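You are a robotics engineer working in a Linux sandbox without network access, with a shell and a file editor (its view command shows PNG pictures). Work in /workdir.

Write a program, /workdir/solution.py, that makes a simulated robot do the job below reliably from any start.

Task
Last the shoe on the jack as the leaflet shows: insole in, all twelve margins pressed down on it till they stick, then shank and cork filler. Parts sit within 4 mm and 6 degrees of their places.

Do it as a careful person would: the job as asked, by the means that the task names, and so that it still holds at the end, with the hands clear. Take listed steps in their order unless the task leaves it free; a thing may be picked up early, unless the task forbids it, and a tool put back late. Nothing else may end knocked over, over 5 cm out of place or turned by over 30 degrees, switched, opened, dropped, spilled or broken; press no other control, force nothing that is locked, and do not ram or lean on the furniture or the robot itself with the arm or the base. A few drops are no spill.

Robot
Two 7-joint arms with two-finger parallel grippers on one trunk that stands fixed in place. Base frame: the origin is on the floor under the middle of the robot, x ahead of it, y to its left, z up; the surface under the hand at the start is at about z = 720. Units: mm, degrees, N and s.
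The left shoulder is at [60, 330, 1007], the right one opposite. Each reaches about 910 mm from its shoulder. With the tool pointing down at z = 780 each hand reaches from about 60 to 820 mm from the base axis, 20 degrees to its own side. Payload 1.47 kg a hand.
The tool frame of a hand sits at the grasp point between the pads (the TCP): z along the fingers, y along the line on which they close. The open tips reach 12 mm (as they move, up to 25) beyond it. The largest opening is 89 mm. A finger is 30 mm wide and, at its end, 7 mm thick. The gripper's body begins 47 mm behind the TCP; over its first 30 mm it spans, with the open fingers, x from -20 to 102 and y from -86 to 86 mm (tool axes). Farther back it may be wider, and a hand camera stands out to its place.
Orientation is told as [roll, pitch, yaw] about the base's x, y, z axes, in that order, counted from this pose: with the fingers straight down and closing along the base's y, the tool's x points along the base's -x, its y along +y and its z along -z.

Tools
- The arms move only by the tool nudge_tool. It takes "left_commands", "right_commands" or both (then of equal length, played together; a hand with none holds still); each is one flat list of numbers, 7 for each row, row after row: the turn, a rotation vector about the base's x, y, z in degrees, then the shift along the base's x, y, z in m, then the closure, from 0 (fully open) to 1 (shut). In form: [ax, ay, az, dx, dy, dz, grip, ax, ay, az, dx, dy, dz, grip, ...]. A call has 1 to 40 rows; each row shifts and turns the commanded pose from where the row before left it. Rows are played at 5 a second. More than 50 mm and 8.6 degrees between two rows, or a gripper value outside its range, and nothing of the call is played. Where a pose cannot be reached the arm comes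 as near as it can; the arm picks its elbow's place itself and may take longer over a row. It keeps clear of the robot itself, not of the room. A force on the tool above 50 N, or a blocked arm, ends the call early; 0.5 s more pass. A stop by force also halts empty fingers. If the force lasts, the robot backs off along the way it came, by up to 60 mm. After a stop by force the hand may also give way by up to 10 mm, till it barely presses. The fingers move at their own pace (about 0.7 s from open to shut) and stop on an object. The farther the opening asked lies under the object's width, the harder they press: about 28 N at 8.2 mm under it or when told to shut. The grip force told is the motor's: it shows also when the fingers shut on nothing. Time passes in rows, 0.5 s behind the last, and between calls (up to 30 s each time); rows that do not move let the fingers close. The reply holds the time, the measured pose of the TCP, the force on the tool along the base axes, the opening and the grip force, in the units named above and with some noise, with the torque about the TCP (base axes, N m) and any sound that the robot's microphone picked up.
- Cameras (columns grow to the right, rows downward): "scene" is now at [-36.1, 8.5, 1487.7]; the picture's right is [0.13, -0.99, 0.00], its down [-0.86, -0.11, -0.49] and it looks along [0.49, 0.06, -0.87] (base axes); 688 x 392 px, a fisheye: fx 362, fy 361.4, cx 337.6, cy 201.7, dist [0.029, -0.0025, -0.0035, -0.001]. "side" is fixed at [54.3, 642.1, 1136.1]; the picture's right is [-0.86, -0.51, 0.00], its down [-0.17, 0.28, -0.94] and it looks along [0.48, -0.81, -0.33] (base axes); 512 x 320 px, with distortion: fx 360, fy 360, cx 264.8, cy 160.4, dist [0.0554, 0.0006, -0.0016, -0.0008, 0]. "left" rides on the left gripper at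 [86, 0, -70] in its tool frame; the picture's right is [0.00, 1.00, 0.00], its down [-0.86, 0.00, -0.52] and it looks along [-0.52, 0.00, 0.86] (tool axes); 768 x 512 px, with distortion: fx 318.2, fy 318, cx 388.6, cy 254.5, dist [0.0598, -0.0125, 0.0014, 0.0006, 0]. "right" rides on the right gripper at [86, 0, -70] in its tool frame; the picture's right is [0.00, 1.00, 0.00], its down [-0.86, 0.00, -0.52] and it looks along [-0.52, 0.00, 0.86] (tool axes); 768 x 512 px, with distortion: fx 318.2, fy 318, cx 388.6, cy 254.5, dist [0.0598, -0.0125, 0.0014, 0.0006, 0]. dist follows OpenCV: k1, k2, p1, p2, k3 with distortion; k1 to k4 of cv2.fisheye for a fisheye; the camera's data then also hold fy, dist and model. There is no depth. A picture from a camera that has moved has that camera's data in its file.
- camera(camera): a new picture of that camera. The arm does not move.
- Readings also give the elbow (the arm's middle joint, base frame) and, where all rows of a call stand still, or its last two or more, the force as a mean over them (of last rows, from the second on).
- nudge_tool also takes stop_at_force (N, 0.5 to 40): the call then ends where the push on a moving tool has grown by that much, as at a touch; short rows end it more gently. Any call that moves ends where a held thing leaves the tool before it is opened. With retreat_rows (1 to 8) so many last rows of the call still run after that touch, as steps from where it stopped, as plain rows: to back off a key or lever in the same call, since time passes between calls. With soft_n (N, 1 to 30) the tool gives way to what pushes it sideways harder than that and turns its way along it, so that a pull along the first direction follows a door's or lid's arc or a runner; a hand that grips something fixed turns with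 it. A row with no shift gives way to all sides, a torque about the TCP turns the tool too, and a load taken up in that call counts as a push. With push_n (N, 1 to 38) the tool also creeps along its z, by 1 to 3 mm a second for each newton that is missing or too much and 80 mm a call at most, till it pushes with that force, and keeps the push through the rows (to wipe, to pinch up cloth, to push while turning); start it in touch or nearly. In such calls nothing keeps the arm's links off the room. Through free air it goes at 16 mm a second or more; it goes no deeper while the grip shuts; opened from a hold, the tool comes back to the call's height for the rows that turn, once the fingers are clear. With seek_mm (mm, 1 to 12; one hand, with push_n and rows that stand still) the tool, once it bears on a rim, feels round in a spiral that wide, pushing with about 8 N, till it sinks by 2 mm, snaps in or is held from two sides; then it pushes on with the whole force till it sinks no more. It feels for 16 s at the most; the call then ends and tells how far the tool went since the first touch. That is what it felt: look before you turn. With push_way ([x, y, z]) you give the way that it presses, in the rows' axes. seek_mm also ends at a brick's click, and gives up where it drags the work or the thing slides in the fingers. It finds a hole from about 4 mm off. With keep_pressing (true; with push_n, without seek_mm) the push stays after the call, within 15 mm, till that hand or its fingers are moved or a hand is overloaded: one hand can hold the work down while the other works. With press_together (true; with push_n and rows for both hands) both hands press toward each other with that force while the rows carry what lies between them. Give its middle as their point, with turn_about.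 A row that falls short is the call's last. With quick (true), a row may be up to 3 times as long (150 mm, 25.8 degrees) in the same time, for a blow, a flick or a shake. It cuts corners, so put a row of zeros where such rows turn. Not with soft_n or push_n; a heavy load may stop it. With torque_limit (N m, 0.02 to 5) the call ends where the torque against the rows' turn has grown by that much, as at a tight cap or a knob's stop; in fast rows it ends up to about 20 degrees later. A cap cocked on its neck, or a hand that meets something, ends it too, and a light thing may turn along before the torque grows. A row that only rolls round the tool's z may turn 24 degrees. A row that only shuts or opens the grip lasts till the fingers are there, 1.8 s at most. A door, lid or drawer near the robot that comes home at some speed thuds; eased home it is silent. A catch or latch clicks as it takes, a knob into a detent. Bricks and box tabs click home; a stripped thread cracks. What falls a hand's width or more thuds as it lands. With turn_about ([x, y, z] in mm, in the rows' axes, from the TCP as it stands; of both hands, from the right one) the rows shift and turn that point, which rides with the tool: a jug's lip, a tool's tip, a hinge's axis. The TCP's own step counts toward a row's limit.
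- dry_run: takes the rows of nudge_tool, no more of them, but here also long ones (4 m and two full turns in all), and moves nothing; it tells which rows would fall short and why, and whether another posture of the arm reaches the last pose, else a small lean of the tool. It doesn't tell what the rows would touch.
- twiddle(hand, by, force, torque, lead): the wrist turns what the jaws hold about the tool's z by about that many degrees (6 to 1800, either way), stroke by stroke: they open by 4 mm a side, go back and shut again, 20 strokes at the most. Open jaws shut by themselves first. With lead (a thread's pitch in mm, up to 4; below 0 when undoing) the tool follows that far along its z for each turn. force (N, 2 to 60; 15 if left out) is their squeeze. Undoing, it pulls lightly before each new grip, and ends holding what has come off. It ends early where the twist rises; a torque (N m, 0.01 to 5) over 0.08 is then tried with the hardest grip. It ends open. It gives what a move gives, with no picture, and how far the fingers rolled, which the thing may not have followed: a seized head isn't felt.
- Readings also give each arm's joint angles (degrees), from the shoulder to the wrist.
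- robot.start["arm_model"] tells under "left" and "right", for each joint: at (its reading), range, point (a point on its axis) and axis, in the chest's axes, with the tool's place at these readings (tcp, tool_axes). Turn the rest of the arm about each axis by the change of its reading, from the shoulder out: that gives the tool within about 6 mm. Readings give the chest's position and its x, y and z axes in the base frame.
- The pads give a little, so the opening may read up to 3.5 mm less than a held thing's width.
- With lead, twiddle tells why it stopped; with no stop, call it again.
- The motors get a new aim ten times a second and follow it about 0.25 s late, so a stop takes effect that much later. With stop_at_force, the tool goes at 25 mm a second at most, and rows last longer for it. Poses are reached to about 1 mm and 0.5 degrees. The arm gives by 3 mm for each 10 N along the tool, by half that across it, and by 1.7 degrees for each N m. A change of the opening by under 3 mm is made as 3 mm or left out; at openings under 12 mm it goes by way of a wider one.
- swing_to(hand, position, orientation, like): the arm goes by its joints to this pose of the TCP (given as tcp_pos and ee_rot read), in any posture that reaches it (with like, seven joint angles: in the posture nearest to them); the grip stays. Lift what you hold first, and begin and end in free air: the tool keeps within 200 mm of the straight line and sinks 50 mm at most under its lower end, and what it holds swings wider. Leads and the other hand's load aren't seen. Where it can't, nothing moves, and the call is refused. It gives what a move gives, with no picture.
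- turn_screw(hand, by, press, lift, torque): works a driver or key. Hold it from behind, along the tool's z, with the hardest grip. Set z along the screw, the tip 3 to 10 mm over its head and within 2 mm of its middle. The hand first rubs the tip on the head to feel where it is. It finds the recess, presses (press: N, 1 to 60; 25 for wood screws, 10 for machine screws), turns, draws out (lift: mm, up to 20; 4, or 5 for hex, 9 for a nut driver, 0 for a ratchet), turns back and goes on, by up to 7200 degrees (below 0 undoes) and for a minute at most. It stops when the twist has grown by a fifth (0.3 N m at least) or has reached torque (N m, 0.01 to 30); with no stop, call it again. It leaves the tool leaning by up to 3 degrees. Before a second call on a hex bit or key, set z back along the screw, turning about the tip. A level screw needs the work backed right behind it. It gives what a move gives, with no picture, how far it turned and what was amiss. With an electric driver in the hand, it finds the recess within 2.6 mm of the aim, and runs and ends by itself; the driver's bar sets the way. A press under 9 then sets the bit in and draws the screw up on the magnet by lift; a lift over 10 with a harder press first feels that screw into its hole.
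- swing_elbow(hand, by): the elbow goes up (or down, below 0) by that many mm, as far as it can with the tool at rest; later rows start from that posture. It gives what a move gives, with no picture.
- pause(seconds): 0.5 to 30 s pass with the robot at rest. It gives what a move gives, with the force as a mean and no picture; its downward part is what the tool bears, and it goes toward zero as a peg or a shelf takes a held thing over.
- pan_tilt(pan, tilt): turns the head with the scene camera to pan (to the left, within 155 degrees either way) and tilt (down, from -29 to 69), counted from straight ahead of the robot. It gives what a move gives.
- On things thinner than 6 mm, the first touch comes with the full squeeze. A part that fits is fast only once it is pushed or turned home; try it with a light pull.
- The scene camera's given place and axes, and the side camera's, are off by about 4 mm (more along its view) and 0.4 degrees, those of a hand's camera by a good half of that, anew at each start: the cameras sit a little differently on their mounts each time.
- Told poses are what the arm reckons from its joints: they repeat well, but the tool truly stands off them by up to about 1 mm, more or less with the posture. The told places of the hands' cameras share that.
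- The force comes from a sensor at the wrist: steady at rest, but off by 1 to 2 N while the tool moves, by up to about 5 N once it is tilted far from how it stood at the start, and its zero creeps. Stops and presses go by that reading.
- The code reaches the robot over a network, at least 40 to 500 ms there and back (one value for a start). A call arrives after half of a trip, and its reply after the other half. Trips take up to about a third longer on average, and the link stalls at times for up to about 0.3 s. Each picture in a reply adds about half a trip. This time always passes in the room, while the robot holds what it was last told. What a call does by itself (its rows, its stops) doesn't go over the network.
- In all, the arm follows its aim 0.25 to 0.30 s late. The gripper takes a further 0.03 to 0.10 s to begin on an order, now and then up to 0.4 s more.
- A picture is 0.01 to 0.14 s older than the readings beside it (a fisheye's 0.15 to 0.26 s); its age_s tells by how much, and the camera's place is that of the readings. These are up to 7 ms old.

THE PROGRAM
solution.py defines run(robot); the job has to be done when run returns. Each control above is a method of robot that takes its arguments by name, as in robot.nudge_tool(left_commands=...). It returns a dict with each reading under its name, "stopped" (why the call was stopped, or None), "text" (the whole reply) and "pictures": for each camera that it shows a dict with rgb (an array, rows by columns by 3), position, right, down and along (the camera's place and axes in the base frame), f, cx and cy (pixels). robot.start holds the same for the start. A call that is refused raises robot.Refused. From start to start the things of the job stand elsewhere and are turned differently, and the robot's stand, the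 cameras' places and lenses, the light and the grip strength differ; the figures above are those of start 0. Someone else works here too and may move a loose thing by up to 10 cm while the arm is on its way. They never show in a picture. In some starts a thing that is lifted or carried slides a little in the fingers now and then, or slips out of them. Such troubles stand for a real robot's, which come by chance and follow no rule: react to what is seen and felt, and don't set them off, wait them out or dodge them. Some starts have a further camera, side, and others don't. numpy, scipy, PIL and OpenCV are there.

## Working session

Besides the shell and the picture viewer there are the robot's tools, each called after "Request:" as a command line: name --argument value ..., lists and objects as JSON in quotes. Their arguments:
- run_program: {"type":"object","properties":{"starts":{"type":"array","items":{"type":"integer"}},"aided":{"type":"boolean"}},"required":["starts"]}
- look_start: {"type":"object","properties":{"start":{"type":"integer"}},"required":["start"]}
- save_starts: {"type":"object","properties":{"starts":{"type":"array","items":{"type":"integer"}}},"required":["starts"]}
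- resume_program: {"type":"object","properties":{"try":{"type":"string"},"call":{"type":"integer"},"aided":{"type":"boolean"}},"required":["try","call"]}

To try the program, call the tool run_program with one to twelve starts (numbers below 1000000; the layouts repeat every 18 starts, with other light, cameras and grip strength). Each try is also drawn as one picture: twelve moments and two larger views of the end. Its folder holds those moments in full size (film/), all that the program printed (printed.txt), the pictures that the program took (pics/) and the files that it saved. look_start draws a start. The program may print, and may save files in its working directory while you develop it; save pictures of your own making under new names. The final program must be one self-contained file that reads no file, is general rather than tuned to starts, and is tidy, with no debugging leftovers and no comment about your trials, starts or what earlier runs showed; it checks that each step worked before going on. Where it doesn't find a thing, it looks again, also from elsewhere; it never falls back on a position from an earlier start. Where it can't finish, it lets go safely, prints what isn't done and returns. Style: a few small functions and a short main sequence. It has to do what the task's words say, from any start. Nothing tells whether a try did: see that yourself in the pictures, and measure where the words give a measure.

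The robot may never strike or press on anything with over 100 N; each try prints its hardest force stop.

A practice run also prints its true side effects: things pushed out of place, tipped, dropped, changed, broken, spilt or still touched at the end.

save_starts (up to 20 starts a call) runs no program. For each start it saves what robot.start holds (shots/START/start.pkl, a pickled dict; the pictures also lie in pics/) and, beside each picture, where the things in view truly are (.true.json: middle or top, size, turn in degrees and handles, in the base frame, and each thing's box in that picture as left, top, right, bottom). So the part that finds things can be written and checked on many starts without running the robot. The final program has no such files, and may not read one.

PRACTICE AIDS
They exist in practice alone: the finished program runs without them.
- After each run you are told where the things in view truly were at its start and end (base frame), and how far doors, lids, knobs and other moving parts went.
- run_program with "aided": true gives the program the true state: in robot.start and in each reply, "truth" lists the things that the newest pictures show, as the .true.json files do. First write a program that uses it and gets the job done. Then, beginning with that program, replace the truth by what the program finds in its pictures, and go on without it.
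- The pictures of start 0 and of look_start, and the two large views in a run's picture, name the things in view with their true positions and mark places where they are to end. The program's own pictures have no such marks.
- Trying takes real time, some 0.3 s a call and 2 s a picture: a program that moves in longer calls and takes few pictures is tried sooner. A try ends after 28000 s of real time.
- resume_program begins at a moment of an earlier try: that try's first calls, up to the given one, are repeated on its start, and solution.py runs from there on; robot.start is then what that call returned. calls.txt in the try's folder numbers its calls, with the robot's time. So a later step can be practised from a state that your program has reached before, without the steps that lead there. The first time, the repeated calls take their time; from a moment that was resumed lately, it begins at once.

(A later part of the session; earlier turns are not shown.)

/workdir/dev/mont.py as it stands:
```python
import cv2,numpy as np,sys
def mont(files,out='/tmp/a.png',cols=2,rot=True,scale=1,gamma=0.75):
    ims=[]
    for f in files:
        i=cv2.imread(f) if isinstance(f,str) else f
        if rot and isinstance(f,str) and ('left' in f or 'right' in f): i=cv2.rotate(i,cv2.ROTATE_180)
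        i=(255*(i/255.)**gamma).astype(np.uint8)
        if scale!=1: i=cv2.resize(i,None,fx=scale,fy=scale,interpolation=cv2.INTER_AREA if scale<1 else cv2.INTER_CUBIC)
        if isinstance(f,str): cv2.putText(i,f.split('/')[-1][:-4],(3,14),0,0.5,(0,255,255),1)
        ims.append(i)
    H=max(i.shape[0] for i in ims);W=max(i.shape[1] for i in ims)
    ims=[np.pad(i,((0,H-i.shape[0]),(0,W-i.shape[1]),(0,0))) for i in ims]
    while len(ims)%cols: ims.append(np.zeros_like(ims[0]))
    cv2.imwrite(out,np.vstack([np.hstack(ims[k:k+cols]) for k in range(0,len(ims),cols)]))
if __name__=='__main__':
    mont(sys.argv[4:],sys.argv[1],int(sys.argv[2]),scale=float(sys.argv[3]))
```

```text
truly, at the end (base frame, mm): riveted insole board middle [556.0, -97.0, 838.0], turned -45.0 degrees; wooden shank middle [528.0, -73.0, 839.0], turned -45.0 degrees; cork filler middle [608.0, -148.0, 839.0], turned -45.0 degrees; jack shoe outer ball margin middle [569.0, -158.0, 839.0], turned to 0.5 degrees (shut 0.0, open 102.0); jack shoe outer waist margin middle [525.0, -103.0, 839.0], turned to 0.6 degrees (shut 0.0, open 102.0); filler rest middle [429.0, -156.0, 735.0], turned -23.0 degrees; jack shoe outer toe margin middle [617.0, -189.0, 839.0], turned to 0.5 degrees (shut 0.0, open 102.0); jack shoe outer quarter margin middle [481.0, -55.0, 839.0], turned to 0.5 degrees (shut 0.0, open 102.0); jack shoe outer heel corner margin middle [458.0, -24.0, 839.0], turned to 0.5 degrees (shut 0.0, open 102.0); jack shoe inner waist margin middle [557.0, -72.0, 839.0], turned to 0.5 degrees (shut 0.0, open 102.0); jack shoe toe tip margin middle [653.0, -189.0, 839.0], turned to 0.5 degrees (shut 0.0, open 102.0); jack shoe heel back margin middle [463.0, -4.0, 839.0], turned to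 0.6 degrees (shut 0.0, open 102.0); jack shoe inner ball margin middle [617.0, -112.0, 839.0], turned to 0.6 degrees (shut 0.0, open 102.0); jack shoe inner quarter margin middle [512.0, -22.0, 839.0], turned to 0.5 degrees (shut 0.0, open 102.0); jack shoe inner toe margin middle [652.0, -155.0, 839.0], turned to 0.5 degrees (shut 0.0, open 102.0); jack shoe inner heel corner margin middle [483.0, 2.0, 839.0], turned to 0.5 degrees (shut 0.0, open 102.0)
truly, parts that move: jack shoe outer ball margin turns from 0 (shut) to 102 (open) degrees: 102 at the start, -0 to 102 on the way, 0.5 at the end; jack shoe inner heel corner margin turns from 0 (shut) to 102 (open) degrees: 102 at the start, -0 to 102 on the way, 0.5 at the end; jack shoe inner quarter margin turns from 0 (shut) to 102 (open) degrees: 102 at the start, -0 to 102 on the way, 0.5 at the end; jack shoe heel back margin turns from 0 (shut) to 102 (open) degrees: 102 at the start, -0 to 102 on the way, 0.6 at the end; jack shoe outer waist margin turns from 0 (shut) to 102 (open) degrees: 102 at the start, -0 to 102 on the way, 0.6 at the end; jack shoe outer toe margin turns from 0 (shut) to 102 (open) degrees: 102 at the start, -0 to 102 on the way, 0.5 at the end; jack shoe outer heel corner margin turns from 0 (shut) to 102 (open) degrees: 102 at the start, -0 to 102 on the way, 0.5 at the end; jack shoe inner waist margin turns from 0 (shut) to 102 (open) degrees: 102 at the start, -0 to 102 on the way, 0.5 at the end

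start 130027: the program ran to its end; ended at 383 s after 243 calls; force stops 0; side effects: none; picture: runs/070_start130027/film.png
truly, at the start (base frame, mm): riveted insole board middle [372.0, 64.0, 754.0], turned -3.0 degrees; wooden shank middle [262.0, -201.0, 752.0], turned -6.0 degrees; cork filler middle [408.0, -217.0, 752.0], turned -6.0 degrees; jack shoe inner ball margin middle [462.0, 22.0, 849.0], turned to 102.0 degrees (shut 0.0, open 102.0); jack shoe inner toe margin middle [525.0, 14.0, 847.0], turned to 102.0 degrees (shut 0.0, open 102.0); jack shoe inner waist margin middle [393.0, 7.0, 848.0], turned to 102.0 degrees (shut 0.0, open 102.0); jack shoe outer ball margin middle [464.0, -74.0, 848.0], turned to 102.0 degrees (shut 0.0, open 102.0); jack shoe outer toe margin middle [525.0, -59.0, 847.0], turned to 102.0 degrees (shut 0.0, open 102.0); jack shoe toe tip margin middle [558.0, -22.0, 846.0], turned to 102.0 degrees (shut 0.0, open 102.0); jack shoe outer waist margin middle [393.0, -65.0, 847.0], turned to 102.0 degrees (shut 0.0, open 102.0); jack shoe inner quarter margin middle [329.0, 9.0, 847.0], turned to 102.0 degrees (shut 0.0, open 102.0); jack shoe outer quarter margin middle [328.0, -61.0, 846.0], turned to 102.0 degrees (shut 0.0, open 102.0); jack shoe inner heel corner margin middle [284.0, 6.0, 847.0], turned to 102.0 degrees (shut 0.0, open 102.0); jack shoe outer heel corner margin middle [284.0, -55.0, 847.0], turned to 102.0 degrees (shut 0.0, open 102.0); jack shoe heel back margin middle [266.0, -25.0, 847.0], turned to 102.0 degrees (shut 0.0, open 102.0); insole rest middle [372.0, 64.0, 735.0], turned -3.0 degrees
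truly, at the end (base frame, mm): riveted insole board middle [414.0, -26.0, 838.0], turned 0.0 degrees; wooden shank middle [378.0, -28.0, 839.0], turned 0.0 degrees; cork filler middle [486.0, -26.0, 839.0], turned 1.0 degrees; filler rest middle [342.0, -210.0, 735.0], turned -6.0 degrees; jack shoe outer quarter margin middle [329.0, -49.0, 839.0], turned to 0.5 degrees (shut 0.0, open 102.0); jack shoe outer waist margin middle [394.0, -52.0, 839.0], turned to 0.5 degrees (shut 0.0, open 102.0); jack shoe outer heel corner margin middle [291.0, -43.0, 839.0], turned to 0.5 degrees (shut 0.0, open 102.0); jack shoe outer ball margin middle [464.0, -60.0, 839.0], turned to 0.5 degrees (shut 0.0, open 102.0); jack shoe heel back margin middle [280.0, -25.0, 839.0], turned to 0.5 degrees (shut 0.0, open 102.0); lasted black shoe middle [515.0, 590.0, 786.0], turned -90.0 degrees; jack shoe inner heel corner margin middle [291.0, -7.0, 839.0], turned to 0.5 degrees (shut 0.0, open 102.0); jack shoe inner quarter margin middle [328.0, -4.0, 839.0], turned to 0.5 degrees (shut 0.0, open 102.0); jack shoe inner waist margin middle [394.0, -7.0, 839.0], turned to 0.5 degrees (shut 0.0, open 102.0); jack shoe outer toe margin middle [520.0, -47.0, 839.0], turned to 0.5 degrees (shut 0.0, open 102.0); jack shoe inner ball margin middle [465.0, 7.0, 839.0], turned to 0.5 degrees (shut 0.0, open 102.0); soling cradle middle [515.0, 590.0, 754.0], turned -90.0 degrees
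truly, parts that move: jack shoe inner ball margin turns from 0 (shut) to 102 (open) degrees: 102 at the start, -0 to 102 on the way, 0.5 at the end; jack shoe inner toe margin turns from 0 (shut) to 102 (open) degrees: 102 at the start, -0 to 102 on the way, 0.5 at the end; jack shoe inner waist margin turns from 0 (shut) to 102 (open) degrees: 102 at the start, -0 to 102 on the way, 0.5 at the end; jack shoe outer ball margin turns from 0 (shut) to 102 (open) degrees: 102 at the start, -0 to 102 on the way, 0.5 at the end; jack shoe outer toe margin turns from 0 (shut) to 102 (open) degrees: 102 at the start, -0 to 102 on the way, 0.5 at the end; jack shoe toe tip margin turns from 0 (shut) to 102 (open) degrees: 102 at the start, -0 to 102 on the way, 0.5 at the end; jack shoe outer waist margin turns from 0 (shut) to 102 (open) degrees: 102 at the start, -0 to 102 on the way, 0.5 at the end; jack shoe inner quarter margin turns from 0 (shut) to 102 (open) degrees: 102 at the start, -0 to 102 on the way, 0.5 at the end

start 130028: the program ran to its end; ended at 391 s after 220 calls; force stops 0; side effects: none; picture: runs/070_start130028/film.png
truly, at the start (base frame, mm): riveted insole board middle [457.0, 43.0, 754.0], turned -7.0 degrees; wooden shank middle [365.0, -178.0, 752.0], turned -26.0 degrees; cork filler middle [497.0, -244.0, 752.0], turned -26.0 degrees; jack shoe inner quarter margin middle [379.0, -41.0, 847.0], turned to 102.0 degrees (shut 0.0, open 102.0); jack shoe inner heel corner margin middle [334.0, -44.0, 847.0], turned to 102.0 degrees (shut 0.0, open 102.0); jack shoe inner waist margin middle [443.0, -43.0, 848.0], turned to 102.0 degrees (shut 0.0, open 102.0); jack shoe outer ball margin middle [514.0, -124.0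, 848.0], turned to 102.0 degrees (shut 0.0, open 102.0); jack shoe inner ball margin middle [512.0, -28.0, 849.0], turned to 102.0 degrees (shut 0.0, open 102.0); jack shoe heel back margin middle [316.0, -75.0, 847.0], turned to 102.0 degrees (shut 0.0, open 102.0); jack shoe outer waist margin middle [443.0, -115.0, 847.0], turned to 102.0 degrees (shut 0.0, open 102.0); jack shoe outer heel corner margin middle [334.0, -105.0, 847.0], turned to 102.0 degrees (shut 0.0, open 102.0); jack shoe outer quarter margin middle [378.0, -111.0, 846.0], turned to 102.0 degrees (shut 0.0, open 102.0); jack shoe outer toe margin middle [575.0, -109.0, 847.0], turned to 102.0 degrees (shut 0.0, open 102.0); filler rest middle [437.0, -214.0, 735.0], turned -26.0 degrees; jack shoe inner toe margin middle [575.0, -36.0, 847.0], turned to 102.0 degrees (shut 0.0, open 102.0); jack shoe toe tip margin middle [608.0, -72.0, 846.0], turned to 102.0 degrees (shut 0.0, open 102.0)
truly, at the end (base frame, mm): riveted insole board middle [463.0, -76.0, 838.0], turned 0.0 degrees; wooden shank middle [426.0, -78.0, 839.0], turned 0.0 degrees; cork filler middle [535.0, -75.0, 839.0], turned 0.0 degrees; jack shoe outer quarter margin middle [379.0, -99.0, 839.0], turned to 0.5 degrees (shut 0.0, open 102.0); jack shoe outer heel corner margin middle [341.0, -93.0, 839.0], turned to 0.5 degrees (shut 0.0, open 102.0); jack shoe outer waist margin middle [444.0, -102.0, 839.0], turned to 0.5 degrees (shut 0.0, open 102.0); jack shoe heel back margin middle [330.0, -75.0, 839.0], turned to 0.5 degrees (shut 0.0, open 102.0); jack shoe inner heel corner margin middle [341.0, -57.0, 839.0], turned to 0.5 degrees (shut 0.0, open 102.0); filler rest middle [437.0, -214.0, 735.0], turned -26.0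 degrees; jack shoe inner quarter margin middle [378.0, -54.0, 839.0], turned to 0.5 degrees (shut 0.0, open 102.0); jack shoe outer ball margin middle [514.0, -110.0, 839.0], turned to 0.5 degrees (shut 0.0, open 102.0); jack shoe inner waist margin middle [444.0, -57.0, 839.0], turned to 0.5 degrees (shut 0.0, open 102.0); lasted black shoe middle [565.0, 540.0, 786.0], turned -90.0 degrees; jack shoe outer toe margin middle [570.0, -97.0, 839.0], turned to 0.5 degrees (shut 0.0, open 102.0); jack shoe inner ball margin middle [515.0, -43.0, 839.0], turned to 0.5 degrees (shut 0.0, open 102.0); soling cradle middle [565.0, 540.0, 754.0], turned -90.0 degrees
truly, parts that move: jack shoe inner quarter margin turns from 0 (shut) to 102 (open) degrees: 102 at the start, -0 to 102 on the way, 0.5 at the end; jack shoe inner heel corner margin turns from 0 (shut) to 102 (open) degrees: 102 at the start, -0 to 102 on the way, 0.5 at the end; jack shoe inner waist margin turns from 0 (shut) to 102 (open) degrees: 102 at the start, -0 to 107 on the way, 0.5 at the end; jack shoe outer ball margin turns from 0 (shut) to 102 (open) degrees: 102 at the start, -0 to 102 on the way, 0.5 at the end; jack shoe inner ball margin turns from 0 (shut) to 102 (open) degrees: 102 at the start, -0 to 102 on the way, 0.5 at the end; jack shoe heel back margin turns from 0 (shut) to 102 (open) degrees: 102 at the start, -0 to 102 on the way, 0.5 at the end; jack shoe outer waist margin turns from 0 (shut) to 102 (open) degrees: 102 at the start, -0 to 105.6 on the way, 0.5 at the end; jack shoe outer heel corner margin turns from 0 (shut) to 102 (open) degrees: 102 at the start, -0 to 102 on the way, 0.5 at the end

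start 130030: the program ran to its end; ended at 402 s after 220 calls; force stops 0; side effects: none; picture: runs/070_start130030/film.png
truly, at the start (base frame, mm): riveted insole board middle [516.0, 160.0, 754.0], turned 16.0 degrees; wooden shank middle [429.0, -146.0, 752.0], turned -24.0 degrees; cork filler middle [563.0, -206.0, 752.0], turned -24.0 degrees; jack shoe inner quarter margin middle [429.0, 9.0, 847.0], turned to 102.0 degrees (shut 0.0, open 102.0); jack shoe outer quarter margin middle [428.0, -61.0, 846.0], turned to 102.0 degrees (shut 0.0, open 102.0); jack shoe outer heel corner margin middle [384.0, -55.0, 847.0], turned to 102.0 degrees (shut 0.0, open 102.0); jack shoe inner waist margin middle [493.0, 8.0, 848.0], turned to 102.0 degrees (shut 0.0, open 102.0); jack shoe inner heel corner margin middle [384.0, 6.0, 847.0], turned to 102.0 degrees (shut 0.0, open 102.0); jack shoe outer waist margin middle [493.0, -65.0, 847.0], turned to 102.0 degrees (shut 0.0, open 102.0); jack shoe inner ball margin middle [562.0, 22.0, 849.0], turned to 102.0 degrees (shut 0.0, open 102.0); jack shoe heel back margin middle [366.0, -25.0, 847.0], turned to 102.0 degrees (shut 0.0, open 102.0); jack shoe outer ball margin middle [564.0, -74.0, 848.0], turned to 102.0 degrees (shut 0.0, open 102.0); jack shoe inner toe margin middle [625.0, 14.0, 847.0], turned to 102.0 degrees (shut 0.0, open 102.0); filler rest middle [502.0, -179.0, 735.0], turned -24.0 degrees; insole rest middle [516.0, 161.0, 735.0], turned 16.0 degrees; jack shoe outer toe margin middle [625.0, -58.0, 847.0], turned to 102.0 degrees (shut 0.0, open 102.0)
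truly, at the end (base frame, mm): riveted insole board middle [511.0, -25.0, 838.0], turned 1.0 degrees; wooden shank middle [475.0, -27.0, 839.0], turned 1.0 degrees; cork filler middle [586.0, -26.0, 839.0], turned -1.0 degrees; jack shoe outer heel corner margin middle [391.0, -43.0, 839.0], turned to 0.5 degrees (shut 0.0, open 102.0); jack shoe outer quarter margin middle [429.0, -48.0, 839.0], turned to 0.5 degrees (shut 0.0, open 102.0); jack shoe heel back margin middle [380.0, -25.0, 839.0], turned to 0.5 degrees (shut 0.0, open 102.0); jack shoe outer waist margin middle [494.0, -52.0, 839.0], turned to 0.5 degrees (shut 0.0, open 102.0); filler rest middle [502.0, -179.0, 735.0], turned -24.0 degrees; jack shoe inner heel corner margin middle [391.0, -7.0, 839.0], turned to 0.5 degrees (shut 0.0, open 102.0); insole rest middle [516.0, 161.0, 735.0], turned 16.0 degrees; jack shoe inner quarter margin middle [428.0, -4.0, 839.0], turned to 0.5 degrees (shut 0.0, open 102.0); jack shoe outer ball margin middle [564.0, -59.0, 839.0], turned to 0.5 degrees (shut 0.0, open 102.0); jack shoe inner waist margin middle [494.0, -7.0, 839.0], turned to 0.5 degrees (shut 0.0, open 102.0)
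truly, parts that move: jack shoe inner quarter margin turns from 0 (shut) to 102 (open) degrees: 102 at the start, -0 to 102 on the way, 0.5 at the end; jack shoe outer quarter margin turns from 0 (shut) to 102 (open) degrees: 102 at the start, -0 to 102 on the way, 0.5 at the end; jack shoe outer heel corner margin turns from 0 (shut) to 102 (open) degrees: 102 at the start, -0 to 102 on the way, 0.5 at the end; jack shoe inner waist margin turns from 0 (shut) to 102 (open) degrees: 102 at the start, -0 to 114.1 on the way, 0.5 at the end; jack shoe inner heel corner margin turns from 0 (shut) to 102 (open) degrees: 102 at the start, -0 to 102 on the way, 0.5 at the end; jack shoe outer waist margin turns from 0 (shut) to 102 (open) degrees: 102 at the start, -0 to 115.6 on the way, 0.5 at the end; jack shoe inner ball margin turns from 0 (shut) to 102 (open) degrees: 102 at the start, -0 to 102 on the way, 0.5 at the end; jack shoe heel back margin turns from 0 (shut) to 102 (open) degrees: 102 at the start, -0 to 102 on the way, 0.5 at the end
```

```bash
cd /workdir && ls runs | grep '^070' && for d in runs/070_*; do echo "$d: $(cat $d/printed.txt | wc -c) $(wc -l < $d/calls.txt)"; done; cmp solution.py /tmp/final_v13.py && echo same; cat dev/end.py
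```

```text
070_start130016
070_start130017
070_start130018
070_start130019
070_start130021
070_start130022
070_start130023
070_start130024
070_start130026
070_start130027
070_start130028
070_start130030
runs/070_start130016: 0 234
runs/070_start130017: 0 220
runs/070_start130018: 0 317
runs/070_start130019: 0 235
runs/070_start130021: 0 254
runs/070_start130022: 0 220
runs/070_start130023: 0 228
runs/070_start130024: 0 219
runs/070_start130026: 0 270
runs/070_start130027: 0 243
runs/070_start130028: 0 220
runs/070_start130030: 0 220
same
import glob,sys,cv2
sys.path.insert(0,'dev')
from mont import mont
ims=[]
for d in sorted(glob.glob(f'runs/{sys.argv[1]}_*')):
    P=sorted(f for f in glob.glob(d+'/pics/*.png') if 'left' in f[-10:] or 'right' in f[-10:])
    im=cv2.rotate(cv2.imread(P[-1]),cv2.ROTATE_180)[130:512,200:568].copy();cv2.putText(im,d[5:],(3,14),0,.5,(0,255,255));ims.append(im)
mont(ims,cols=3 if len(ims)<=6 else 4,scale=1)
```

```bash
cd /workdir && cat solution.py
```

```text
"""Last a shoe on the jack: insole, twelve margins, shank, cork filler.

Units are mm, degrees and N. A pose is a 4 x 4 matrix in the base frame. A part's
frame lies in its top face, x toward the toe. A hand's frame lies at the TCP and is
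parallel to the base frame while the fingers point down and close along y.
"""
from collections import namedtuple
from contextlib import suppress
from functools import lru_cache
from heapq import heappop, heappush
from itertools import product

import cv2
import numpy as np
from scipy.optimize import least_squares
from scipy.spatial.transform import Rotation

TABLE_TOP, JACK_BASE, REST_BOARD, REST_BATTENS, LAST_TOP, HINGE = 720, 730, 740, 750, 834, 837
SAFE_HEIGHT, TRAVEL_HEIGHT, LOOK_HEIGHT = 890, 925, 1030
OPEN, GRIP_DEPTH, REST_TRAVEL = 88.7, 12, 44
PARKED_JOINTS = [44, -51, -30, 135, -23, 91, -157]
STRAIGHT_ELBOW = 26  # joint 4 reads less than this only at the arm's full stretch

SOLE = np.array([
    (-141, -2.5), (-138, -13.5), (-132.7, -20.6), (-125.2, -25.6), (-113.7, -29.2), (-89.8, -31.2),
    (-44.7, -29.8), (-14.8, -32.1), (-2.3, -34.4), (20.2, -39.9), (42.2, -42.9), (54.2, -43.4),
    (73.2, -41.4), (86.7, -38.7), (105.3, -31.3), (127.8, -19.8), (136, -14.1), (141, -7.7),
    (141, 12.3), (136.2, 21), (124.7, 28.6), (109.3, 35.9), (97.8, 39.8), (85.8, 42.5),
    (72.8, 43.3), (57.8, 43), (43.3, 40.8), (20.2, 30.8), (5.2, 25.6), (-13.3, 21.7), (-28.3, 22.2),
    (-50.3, 24.5), (-73.8, 29), (-91.8, 30.1), (-113.3, 29.6), (-122.8, 27.4), (-132.3, 21.8),
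    (-138.2, 13.8), (-141, 4.5)])
CORK_SHAPE = np.array([
    (-48.8, -17.1), (-47, -20.5), (-44.5, -22), (-29.7, -23.7), (-18, -23.9), (-1.2, -22.4),
    (9.5, -20.2), (28.5, -12.2), (45.8, -2.8), (48.5, 0.1), (49, 5.9), (46, 9.9), (32, 17),
    (13.3, 23.3), (0.5, 24.1), (-14.2, 23.8), (-24, 22.8), (-45.5, 13.2), (-48.7, 9.4)])
SHANK_SHAPE = np.array([(-50, -4), (-46, -8), (46, -8), (50, -4),
                        (50, 4), (46, 8), (-46, 8), (-50, 4)], float)
# The insole that the folded margins leave open at the forepart, counted from the cork's place.
HOLLOW_SHAPE = np.array([
    (-48.3, -26.9), (-30.3, -29.4), (-11.3, -28.6), (0.7, -27.1), (12.7, -23.4), (26.7, -17.1),
    (49.2, -5.1), (49.2, 11.9), (26.7, 23.2), (8.7, 28.9), (-13.3, 28.9), (-23.3, 28.2),
    (-33.3, 25.2), (-48.3, 19.1)])

FULL = np.log(260)  # an overexposed channel, as View.logs holds it

# colours: the ends of the part's range, as log red/green, log green/blue and log brightness
#   counted from the table's; spread: how far they stray.
# dots: (x, y, z, radius) of rivets or holes.
# grips: (x, y, yaw, width) of places where its edges run about parallel.
# handle: a further grip, by which the other hand can take it over.
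# rest: the middle of its rest, counted along the part, and that rest's half width.
# play: how far it may lie off its place, along and across, before it is slid there.
Part = namedtuple('Part', 'name outline colours spread dots thickness grips handle rest play',
                  defaults=[(), 0, (), None, None, None])
LAST = Part('last', SOLE, ((-0.2, 0.05, 0.2), (-0.28, 0.4, -0.1)), (0.07, 0.12, 0.5))
INSOLE = Part('insole', SOLE, ((0.005, 0.14, 0.05), (0.07, 0.29, -0.8)), (0.025, 0.05, 0.35),
              dots=((-72, -2.7, 1.2, 2.4), (-2, -2.7, 1.2, 2.4)), thickness=3.4,
              grips=((-26, -4.1, -3.4, 56), (-110, -0.4, -1.5, 60.5)), handle=(-68, -1.5, -3, 60),
              rest=(0, 35), play=(1.8, 1.8))
SHANK = Part('shank', SHANK_SHAPE, ((0.1, -0.13, -0.25), (0.38, 0.18, -0.6)), (0.05, 0.07, 0.55),
             dots=((-35, 0, 0, 2.75), (35, 0, 0, 2.75)), thickness=4,
             grips=((0, 0, 0, 16),), rest=(80, 25), play=(2, 2))
CORK = Part('cork filler', CORK_SHAPE, ((0.24, 0.35, -0.08), (0.39, 0.5, -1.05)), (0.05, 0.1, 0.35),
            thickness=4, grips=((-7, 0, 2.6, 47),), handle=(28, 2.5, 2, 42),
            rest=(-67, 25), play=(1.3, 1.2))
HOLLOW = INSOLE._replace(outline=HOLLOW_SHAPE, dots=(), thickness=0)

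# Where the parts are laid. Folding the toe margins pushes the insole back a little.
INSOLE_ON_LAST, SHANK_ON_INSOLE, CORK_ON_LAST = (0.7, 0, 3.4), (-37, -2.7, 4), (73.3, 0.2, 7.4)

# A level rectangle: the frame in the middle of its top, and its half length and half width.
Block = namedtuple('Block', 'frame size')

# The margins in the leaflet's order: the middle of the hinge and its heading, inward to its left.
MARGINS = (
    {'toe tip': (142.5, 3, 90), 'inner toe': (111.6, 36, 157.6), 'outer toe': (111.6, -30, 26)},
    {'inner ball': (50.5, 44, 190.4), 'outer ball': (51.6, -45, 0.6),
     'inner waist': (-19.5, 27, 184), 'outer waist': (-19.5, -36, -7.5)},
    {'inner quarter': (-83.5, 31, 175.4), 'outer quarter': (-83.8, -33, -0.6),
     'inner heel corner': (-126.5, 28, 207.3), 'outer heel corner': (-126.5, -27, -28.1),
     'heel back': (-142.8, 0, -90)})

SQUARE = np.array([(x, y, 0) for x, y in product(np.linspace(-1, 1, 13), repeat=2)
                   if 1 in (abs(x), abs(y))])

# The corners of the shut fingertips, in the hand's frame.
FINGERTIPS = np.array([(x, y, -25) for x in (-15, 15) for y in (-7, 7)])

# The straight edges of the open right-side finger against what lies behind it, in the hand's frame.
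FINGER_EDGES = np.array([
    (13.96, -44.35, 22.29, 13.98, -44.35, -8.35), (9.29, -44.35, -10.84, -10.81, -44.35, -10.9),
    (-15, -47.2, -11.27, -15, -51.27, -11.24), (-15, -52.26, -8.75, -15, -52.27, 4.58),
    (-14, -53.91, 6.95, -14, -54.02, 26.57), (-17, -52.55, 29.46, -17, -55.13, 30.04)]).reshape(-1, 2, 3)


# ---------------------------------------------------------------- geometry

def pose(x=0., y=0., z=0., yaw=0., pitch=0., roll=0.):
    matrix = np.eye(4)
    matrix[:3, :3] = Rotation.from_euler('xyz', [roll, pitch, yaw], degrees=True).as_matrix()
    matrix[:3, 3] = x, y, z
    return matrix


def apply(frame, points):
    return np.asarray(points, float) @ frame[:3, :3].T + frame[:3, 3]


def heading(frame):
    return np.degrees(np.arctan2(frame[1, 0], frame[0, 0]))


def tilt(frame):
    return np.degrees(np.arccos(min(frame[2, 2], 1)))


def wrap(angle, period=360):
    return (angle + period / 2) % period - period / 2


def raised(frame, by):
    return pose(z=by) @ frame


def at_height(frame, z):
    return raised(frame, z - frame[2, 3])


def levelled(frame):
    return pose(*frame[:3, 3], heading(frame))


def relative(frame, base):
    return np.linalg.inv(base) @ frame


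def distance(frame, other):
    """The level distance between two frames."""
    return np.linalg.norm((frame - other)[:2, 3])


def angles(frame):
    """Yaw, pitch and roll."""
    return Rotation.from_matrix(frame[:3, :3]).as_euler('xyz', degrees=True)[::-1]


def gap(points, block):
    """How far the points stay outside the block, seen from above; below 0 if one is inside."""
    return (abs(apply(np.linalg.inv(block.frame), points)[..., :2]) - block.size).max(-1).min()


def upturned(part):
    """The part as it looks when it lies face down, with its frame in the face that is up."""
    return part._replace(outline=part.outline[::-1] * [1, -1], dots=(),
                         grips=[(x, -y, -yaw, width) for x, y, yaw, width in part.grips])


def rim(outline, count=120):
    """Evenly spaced points on an anticlockwise outline, and their outward normals."""
    ring = np.vstack([outline, outline[:1]])
    run = np.r_[0, np.cumsum(np.linalg.norm(np.diff(ring, axis=0), axis=1))]
    at = np.linspace(0, run[-1], count, endpoint=False)
    points = np.column_stack([np.interp(at, run, ring[:, 0]), np.interp(at, run, ring[:, 1]), 0 * at])
    normals = np.cross(np.roll(points, -1, 0) - np.roll(points, 1, 0), [0, 0, 1])
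    return points, normals / np.linalg.norm(normals, axis=1, keepdims=True)


# ---------------------------------------------------------------- vision

class View:
    """A picture with its camera; mount corrects the camera's told place."""

    def __init__(self, picture, mount=np.eye(4), table_colour=None):
        self.picture, self.table_colour, self.likenesses = picture, table_colour, {}
        self.frame = np.eye(4)
        self.frame[:3] = np.column_stack([picture[k] for k in ('right', 'down', 'along', 'position')])
        self.frame = self.frame @ mount
        self.rgb = cv2.GaussianBlur(np.asarray(picture['rgb'], np.float32), (0, 0), 0.8)
        self.logs = np.log(self.rgb + 10)

    def project(self, points):
        p, k = self.picture, self.picture['dist']
        local = (points - self.frame[:3, 3]) @ self.frame[:3, :3]
        x, y = (local[..., i] / np.maximum(local[..., 2], 1e-3) for i in (0, 1))
        r2 = x * x + y * y + 1e-12
        if p['model'] == 'fisheye':
            angle = np.arctan(np.sqrt(r2))
            scale = angle * np.polyval([*k[3::-1], 1], angle ** 2) / np.sqrt(r2)
            x, y = x * scale, y * scale
        else:
            r2 = np.minimum(r2, 3)
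            scale = 1 + r2 * (k[0] + r2 * (k[1] + r2 * k[4]))
            x, y = (x * scale + 2 * k[2] * x * y + k[3] * (r2 + 2 * x * x),
                    y * scale + 2 * k[3] * x * y + k[2] * (r2 + 2 * y * y))
        return np.stack([p['cx'] + p['f'] * x, p['cy'] + p['fy'] * y], -1)

    def learn_table_colour(self, shoe):
        """Take the commonest light hue where the table lies on the near side of the leaflet."""
        grid = apply(at_height(shoe, TABLE_TOP), np.mgrid[-260:120:12, -300:301:12, :1].T[0])
        logs = sample(self.logs, self.project(grid)).reshape(-1, 3)
        weight = np.exp(2 * logs[:, 2]) * (logs[:, 1] < FULL)

        def fits(shade):
            away = (colours_of(logs, shade, brighter=1) - shade)[:, :2] / [0.015, 0.025]
            return np.exp(-0.5 * (away ** 2).sum(1))

        shade = max(colours_of(logs, np.zeros(3)), key=lambda shade: fits(shade) @ weight)
        greens = logs[fits(shade) > 0.3, 2] + shade[1]
        self.table_colour = np.r_[shade[:2], np.median(greens[greens > np.quantile(greens, 0.9) - 0.4])]

    def likeness(self, part):
        """How well each pixel has one of the part's shades, from 0 to 1."""
        if part.name not in self.likenesses:
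            shades = np.float32(self.table_colour + np.linspace(*part.colours, 16))
            weights = np.float32(part.spread) ** -2
            away = np.min([(colours_of(self.logs, shade) - shade) ** 2 @ weights for shade in shades], 0)
            self.likenesses[part.name] = np.exp(-0.5 * away)
        return self.likenesses[part.name]


def colours_of(logs, shade, brighter=0):
    """The pixels' colours; an overexposed channel may hide the shade, at most so much brighter."""
    red, green, blue = np.moveaxis(logs, -1, 0)
    green = np.maximum(green, (green > FULL) * np.minimum(blue + shade[1], shade[2] + brighter))
    red = np.maximum(red, (red > FULL) * (np.minimum(green, shade[2] + brighter) + shade[0]))
    return np.stack([red - green, green - blue, green], -1)


def sample(image, pixels):
    pixels = np.clip(pixels, -9, 2000).astype(np.float32)
    return cv2.remap(image, pixels[..., 0], pixels[..., 1], cv2.INTER_LINEAR)


def search(view, part, centre, height, radius, roll=0, cell=2.):
    """Where within radius of centre the part's outline, narrowed by the roll, best holds its colour."""
    half = int((abs(part.outline).max() + 12) / cell)
    steps = np.arange(-half - int(radius / cell), half + int(radius / cell) + 1) * cell
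    x, y = np.meshgrid(centre[0] + steps, centre[1] + steps)
    top_view = sample(view.likeness(part), view.project(np.dstack([x, y, np.full_like(x, height)])))
    best = (-1, None)
    for yaw in range(-88, 92 if part is SHANK else 272, 4):
        corners = part.outline @ pose(yaw=yaw, roll=roll)[:2, :2].T / cell + half
        inside = np.zeros((2 * half + 1,) * 2, np.uint8)
        cv2.fillPoly(inside, [np.int32(corners * 16)], 1, shift=4)
        around = cv2.dilate(inside, np.ones((3, 3), np.uint8), iterations=int(9 / cell)) - inside
        template = np.float32(inside / inside.sum() - around / around.sum())
        _, score, _, (i, j) = cv2.minMaxLoc(cv2.matchTemplate(top_view, template, cv2.TM_CCORR))
        if score > best[0]:
            best = (score, pose(x[j + half, i + half], y[j + half, i + half], height, yaw))
    return best


def find_edges(view, likeness, pixels, normals, reach):
    """Where the likeness ends along the normals, within reach of the pixels, and how surely."""
    contrast = view.rgb @ np.float32([[1, 0, 0.1], [-1, 1, 0.1], [0, -1, 0.1]])
    lines = pixels[:, None] + np.arange(-reach - 3, reach + 3.01, 0.25)[:, None] * normals[:, None]
    along = normals[:, None, ::-1] * [1, -1]
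    colour, like = (sum(sample(image, lines + k * along) for k in (-1.5, 0, 1.5)) / 3
                    for image in (contrast, likeness))
    step = np.linalg.norm(colour[:, 16:-8] - colour[:, 8:-16], axis=2)
    leaves = np.clip(like[:, :-24] - like[:, 24:], 0, 1)
    rows, best = np.arange(len(pixels)), (np.sqrt(step) * np.minimum(leaves, 0.3)).argmax(1)
    visible = ((pixels > 3) & (pixels < np.array(likeness.shape[::-1]) - 4)).all(1)
    weight = visible * np.minimum(leaves[rows, best] / 0.2, 1) * np.minimum(step[rows, best] / 4, 1)
    return lines[rows, best + 12], normals, weight, visible


def fit_edges(likenesses, edges, spread, reaches):
    """Fit a model to the edges in one or more views; its parameters and the share that fits.

    edges(x, view) gives the pixels of the model's points and a normal pointing out of it at each.
    The parameters x are expected within spread of zero; reaches are search widths in pixels.
    """
    x = np.zeros(len(spread))
    for reach in reaches:
        finds = [find_edges(view, like, *edges(x, view), reach) for view, like in likenesses.items()]
        found, normals, weight, visible = map(np.concatenate, zip(*finds))

        def misses(x):
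            return ((np.vstack([edges(x, view)[0] for view in likenesses]) - found) * normals).sum(1)

        scale = max(reach / 5, 0.5)
        x = least_squares(lambda x: np.r_[weight * robust(misses(x), scale), x / spread], x,
                          x_scale=spread, max_nfev=15).x
    return x, np.mean((abs(misses(x)) < 1.5) & (weight > 0.4)) / max(visible.mean(), 0.7)


def robust(misses, scale):
    """Residuals whose squares give the Cauchy loss."""
    return np.sign(misses) * np.sqrt(np.log1p((misses / scale) ** 2))


def pixel_normals(view, points, tangents):
    pixels = view.project(points)
    along = view.project(points + 0.3 * tangents) - pixels
    along /= np.linalg.norm(along, axis=1, keepdims=True) + 1e-9
    return pixels, along[:, ::-1] * [-1, 1]


def silhouette(part, camera):
    """Points and tangents of the part's edges for a camera at that place, all in the part's frame."""
    points, normals = rim(part.outline) if part.outline is not None else np.zeros((2, 0, 3))
    points[((camera - points) * normals).sum(1) > 0, 2] -= part.thickness / 2
    tangents = np.cross([0, 0, 1], normals)
    for *centre, radius in part.dots:
< truncated lines 306-723 >
...hes(at_height(take, TRAVEL_HEIGHT), take, at_height(give, TRAVEL_HEIGHT), give)

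    grips = part.grips[:1] if stuck and not on_rest(part, found) else part.grips
    options = [(grip, turn) for turn in (0, 180) for grip in grips]
    must_slide = stuck or tilt(found) > 28
    for hand in map(bench.use, bench.hands_for(found)):
        for option in options:
            free = on_shoe(found) or not must_slide and has_room(bench, found, *option, 0)
            if free and reaches(hand, *option):
                return hand, option, None
        for shift, stretch in slides(bench, part, found):
            for option in options if np.linalg.norm(shift) > 12 * must_slide else ():
                if has_room(bench, pose(*shift) @ found, *option, 5) and reaches(hand, *option):
                    return hand, option, stretch
    return None


def rub(hand, touch, force, motion=None, step=3):
    """Press with the shut fingertips at the touch, and take what lies there along by the motion."""
    hand.opening = 0
    if hand.travel(at_height(touch, TRAVEL_HEIGHT)) and hand.feel(raised(touch, 15)):
        if not hand.feel(raised(touch, -8), step=1.5, force=1.5):
            hand.press(force)
            if motion is not None:
                hand.drag(motion @ hand.frame(), force, step)
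    hand.rise()


def slide_home(hand, found, target, yaw):
    """Slide and turn a part that lies on the shoe to the target."""
    motion = at_height(target, found[2, 3]) @ np.linalg.inv(levelled(found))
    rub(hand, touching(found[:3, 3], yaw), 2.5, motion, step=1)


def slide(bench, hand, spot, shift, force):
    """Slide the thing whose top and heading the spot gives, leaning the hand away from the shoe.

    A hand that has to lean far is turned crosswise, so that its knuckles stay above the rest.
    """
    lengthwise = product((0, 10, 20), (wrap(heading(spot), 180), heading(bench.shoe)))
    crosswise = product((25, 32, 40), [heading(bench.shoe) + 90 * hand.sign])
    for lean, yaw in (*lengthwise, *crosswise):
        touch = touching(spot[:3, 3], hand.easy_yaw(yaw), bench.outward(spot), lean)
        way = [pose(*by * shift) @ touch for by in (0, 0.5, 1)]
        clear = min(clearance(bench, at, 0) for at in way) > 9
        if clear and hand.reaches(at_height(touch, TRAVEL_HEIGHT), *way):
            return rub(hand, touch, force, pose(*shift))
    raise Unfinished('a part lies too near the jack')


def slide_rest(bench, hand, shift):
    slide(bench, hand, bench.rest.frame, shift, 8)
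    bench.rest = Block(pose(*0.8 * shift) @ bench.rest.frame, bench.rest.size)
    bench.rest_slid = bench.rest_slid + shift


def make_room(bench, hand, part, found, shift):
    """Slide the part by the shift; a filler that lies on its rest goes along with the rest."""
    if part.name == INSOLE.name:
        slide(bench, hand, found @ pose(x=-37), shift, 3)
    elif on_rest(part, found):
        slide_rest(bench, hand, shift)
    else:
        slide(bench, hand, found, shift, 3)


def widen_gap(bench, part):
    """Slide the rest away from the jack as far as it may go, to free a part that lies between them."""
    if bench.rest_leeway() < 8:
        raise Unfinished(f'the gripper finds no way to the {part.name}')
    hand = bench.use(bench.hands_for(bench.rest.frame)[0])
    slide_rest(bench, hand, bench.rest_leeway() * bench.outward(bench.rest.frame))


# ---------------------------------------------------------------- picking and placing

def in_hand(hand, part, held):
    """The held part's pose in the hand, measured anew; None if it is gone or has swung away."""
    seen = refit(hand.view(), part, hand.frame() @ held) if hand.holds() else None
    return None if seen is None else relative(seen, hand.frame())


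def reach_down(hand, target, width):
    """Lower the open fingers beside a part of that width; False if they don't get below its top."""
    hand.feel(raised(target, 20), step=4)
    if hand.feel(target, step=2, force=3):
        return True
    touch, length = hand.frame(), finger_length(hand.opening)
    hand.move(raised(touch, finger_length(width) - length))  # the fingers lengthen as they shut
    return touch[2, 3] < max(target[2, 3] + GRIP_DEPTH - 2, TABLE_TOP + length + 2)


def take(hand, part, found, grip, turn):
    """Grip the part and lift it; its pose in the hand, or None with the hand empty."""
    hand.opening, over = grip[3] + 7, raised(grasp(found, grip, turn), 32)
    if not (hand.travel(at_height(over, TRAVEL_HEIGHT)) and hand.feel(over, 5)):
        return None
    seen = refit(hand.view(), part, found)
    if seen is None or distance(seen, found) > 6 or not reach_down(hand, grasp(seen, grip, turn), grip[3]):
        return None
    hand.grip(grip[3] - 10)
    hand.taken_from, held = hand.frame(), relative(seen, hand.frame())
    for height, step in ((hand.frame()[2, 3] + 20, 5), (TRAVEL_HEIGHT, 25)):
        hand.move(at_height(hand.taken_from, height), step=step)
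        held = in_hand(hand, part, held)
        if held is None:
            hand.feel(raised(hand.taken_from, 1), step=3)
            hand.let_go()
            break
    return held


def hand_over(giver, taker, part, held, turn):
    """Pass a part that is held face down to the other hand; its pose in that hand, or None."""
    meeting, askew = pose(400, 0, 1050), np.degrees(np.arctan2(-held[1, 2], held[2, 2]))
    if not giver.travel(meeting @ pose(pitch=22, roll=-90 * giver.sign - askew / 2), step=25):
        return None
    x, y, yaw, width = part.handle
    grip, taker.opening = pose(x, y, finger_length(width) - GRIP_DEPTH, yaw + turn), width + 20
    face = giver.frame() @ held @ pose(z=-part.thickness, roll=180)
    away = face @ grip @ pose(z=130)
    arrived = taker.travel(away) and taker.feel(face @ grip @ pose(z=32), 5)
    face = refit(taker.view(), part, face) if arrived else None
    if face is not None and taker.feel(face @ grip, step=2):
        taker.grip(width - 10)
    if not taker.holds():
        taker.grip(width + 20)
        taker.move(away, step=15)
        return None
    held = relative(face, taker.frame())
    giver.grip(giver.opening + 30)
    giver.move(giver.frame() @ pose(z=130), step=15)
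    return held if giver.park() and taker.move(meeting, step=25) else None


def pick(bench, part, place, near):
    """Find the part and take it; the hand, and the part's pose in that hand.

    A part on the shoe that the fingers can't get hold of is slid to its place; the pose is then None.
    """
    misses = 0
    for _ in range(20):
        face, found = locate(bench, part, near)
        rest_unknown = near is None or bench.rest is None or gap(found[:3, 3], bench.rest) > 0
        if rest_unknown and on_rest(part, found):
            bench.note_rest(part, found)
        way, near = plan(bench, face, found, place, stuck=misses > 1), found
        if way is None:
            widen_gap(bench, part)
            continue
        hand, (grip, turn), shift = way
        if shift is not None:
            make_room(bench, hand, face, found, shift)
            misses = 0
            continue
        if misses > 1 and on_shoe(found) and face is part:
            slide_home(hand, found, hand.shoe @ place, heading(hand.frame()))
            return hand, None
        held = take(hand, face, found, grip, turn)
        misses += held is None
        if held is not None and face is not part:
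            giver, hand = hand, bench.left if hand is bench.right else bench.right
            held = hand_over(giver, hand, part, held, turn)
            if held is None:
                bench.use(giver).put_back()
        if held is not None:
            return hand, held
    raise Unfinished(f'the {part.name} could not be picked up')


def put(hand, part, held, place):
    """Bring the held part down over its place and let it go; False if it is lost on the way."""
    target = raised(hand.shoe @ place, 12 if part is INSOLE else 0)
    over = raised(target, 75 if part is INSOLE else 50)
    hand.move(at_height(levelled(hand.frame() @ held), over[2, 3]) @ np.linalg.inv(held), step=25)
    if not hand.move(over @ np.linalg.inv(held), step=25) and hand.holds():
        raise Unfinished(f'the way to the shoe is blocked for the {part.name}')
    for height, step in ((16, 4), (0, 1)):
        seen = in_hand(hand, part, held)
        held = held if seen is None else seen
        if not (hand.holds() and hand.feel(raised(target, height) @ np.linalg.inv(held), step, force=2)):
            break
    kept = hand.holds()
    hand.let_go()
    return kept


def look_over(hand, part, target):
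    """A view from above the heel end of the part's place."""
    heel = part.outline[:, 0].min()
    return hand.look_from(apply(target, [heel, 0, 0]), 900 - 0.42 * heel, heading(target))


def inspect(hand, part, target):
    """The part's pose counted from the target, or None if it does not lie about there."""
    view = look_over(hand, part, target)
    seen = refit(view, part, target)
    if seen is None or distance(seen, target) > 6:
        seen = refit(view, part, search(view, part, target[:2, 3], target[2, 3], 20)[1])
    if seen is None or distance(seen, target) > 20 or tilt(seen) > (8 if part is INSOLE else 40):
        return None
    error = relative(seen, target)
    return error if -10 < error[2, 3] < 7 and abs(heading(error)) < 20 else None


def close_enough(error, play, turn):
    lies_flat = error[2, 3] < 2 and tilt(error) < 8
    return lies_flat and np.linalg.norm(error[:2, 3] / play) < 1 and abs(heading(error)) < turn


def settle(hand, part, place):
    """Check the part in the shoe and slide it to its place; its pose counted from there, or None."""
    target, yaw = hand.shoe @ place, heading(hand.frame())
    if part is not INSOLE:
        rub(hand, touching(target[:3, 3], yaw), 4)
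    error, slack = inspect(hand, part, target), 0.4
    for _ in range(5):
        if error is None or close_enough(error, part.play, 2.5):
            break
        way = -error[:2, 3] / (np.linalg.norm(error[:2, 3]) + 1e-6)
        slide_home(hand, target @ error, target @ pose(*way * slack), yaw)
        error = inspect(hand, part, target)
        if error is not None:
            slack = np.clip(slack - error[:2, 3] @ way, 0, 2.5)
    return error if error is not None and close_enough(error, 3, 4.5) else None


def lay(bench, part, place):
    """Lay the part in its place, which is told in the last's frame."""
    near = None
    for attempt in range(5):
        hand, held = pick(bench, part, place, near)
        error = settle(hand, part, place) if held is None or put(hand, part, held, place) else None
        if error is not None:
            rides_on_a_rivet = part is SHANK and tilt(error) > 1.8
            if not rides_on_a_rivet or attempt > 1:
                return
        near = hand.frame()
    raise Unfinished(f'the {part.name} is not in its place')


# ---------------------------------------------------------------- the job

def hinge_frame(shoe, margin):
    return shoe @ pose(*margin[:2], HINGE - LAST_TOP, margin[2])


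def fold(hand, margin):
    """Sweep a margin inward with the shut fingertips and press it down; False if out of reach."""
    hinge = hinge_frame(hand.shoe, margin)
    across = wrap(margin[2], 180)
    yaw = hand.easy_yaw(heading(hand.shoe) + (across if abs(across) < 45 else 0))
    side = hand.shoulder - hinge[:2, 3]
    for lean in (0, 8, 14, 20, 26):
        tool = touching(np.zeros(3), yaw, side, lean)
        front = (apply(tool, FINGERTIPS) @ hinge[:3, 1]).max()
        path = [pose(*apply(hinge, [0, inward, up])) @ tool
                for inward, up in ((-17 - front, 35), (-17 - front, 12), (-front, 12), (9, 6), (9, 35))]
        if hand.reaches(*path):
            break
    else:
        return False
    hand.opening = 0
    if hand.move(at_height(hand.frame(), max(path[0][2, 3], hand.frame()[2, 3])), path[0]):
        if hand.move(*path[1:4], step=5, stop_at_force=8):
            hand.feel(raised(path[3], -8), step=1.5, force=2)
            hand.press(10)
        hand.move(at_height(hand.frame(), path[4][2, 3]), step=15)
    return True


def standing_margins(hand, margins):
    """The margins beside which the insole still shows."""
    middle = np.mean([x for x, _, _ in margins.values()])
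    view = hand.look_from(apply(hand.shoe, [max(middle - 70, -132), 0, 0]), 930, heading(hand.shoe))
    likeness = view.likeness(INSOLE)
    patch = np.array([[(along, inward, 3) for along in range(-6, 7, 2)] for inward in range(8, 13)])
    return [name for name, margin in margins.items()
            if sample(likeness, view.project(apply(hinge_frame(hand.shoe, margin), patch))).mean() > 0.15]


def last_margins(bench):
    for margins in MARGINS:
        standing = list(margins)
        for _ in range(3):
            for name in standing:
                if not any(fold(bench.use(hand), margins[name]) for hand in (bench.right, bench.left)):
                    raise Unfinished(f'the {name} margin is out of reach')
            standing = standing_margins(bench.use(bench.right), margins)
            if not standing:
                break
        else:
            raise Unfinished(f'margins that do not stick: {", ".join(standing)}')
    bench.shoe_top = HINGE + 4


def find_rivets(hand):
    """The seated insole's pose in the last's frame, measured by its rivets."""
    insole = hand.shoe @ pose(z=INSOLE.thickness)
    for along in (-90, -110, -75):
        view = hand.look_from(apply(insole, [along, 0, 0]), 890, heading(insole))
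        found, share = fit_part([view], INSOLE._replace(outline=None), insole,
                                (2, 2, .01, .7, .01, .01), (12, 6, 3, 2))
        if share > 0.5:
            return relative(found, hand.shoe)
    raise Unfinished('the rivets were not found')


def find_hollow(hand):
    """The cork's place in the last's frame, centred between the folded margins where they show well."""
    place = hand.shoe @ pose(*CORK_ON_LAST)
    found, share = fit_part([look_over(hand, CORK, place)], HOLLOW, place,
                            (.01, 2, .01, .01, .01, .01), (8, 4, 2))
    return relative(found if share > 0.4 else place, hand.shoe)


def lay_insole(bench):
    lay(bench, INSOLE, pose(*INSOLE_ON_LAST))
    bench.rest, bench.rest_slid = None, np.zeros(3)


def lay_shank(bench):
    lay(bench, SHANK, find_rivets(bench.use(bench.right)) @ pose(*SHANK_ON_INSOLE))


def lay_cork(bench):
    lay(bench, CORK, find_hollow(bench.use(bench.right)))


def run(robot):
    bench = Bench(robot)
    steps = {'insole': lay_insole, 'margins': last_margins, 'shank': lay_shank, 'cork filler': lay_cork}
    try:
        find_shoe(bench)
        for name, step in list(steps.items()):
            step(bench)
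            del steps[name]
    except (Unfinished, robot.Refused) as reason:
        print(f'Not done: {", ".join(steps)} ({reason})')
    for hand in bench.hands:
        hand.put_back()
        hand.park()
```

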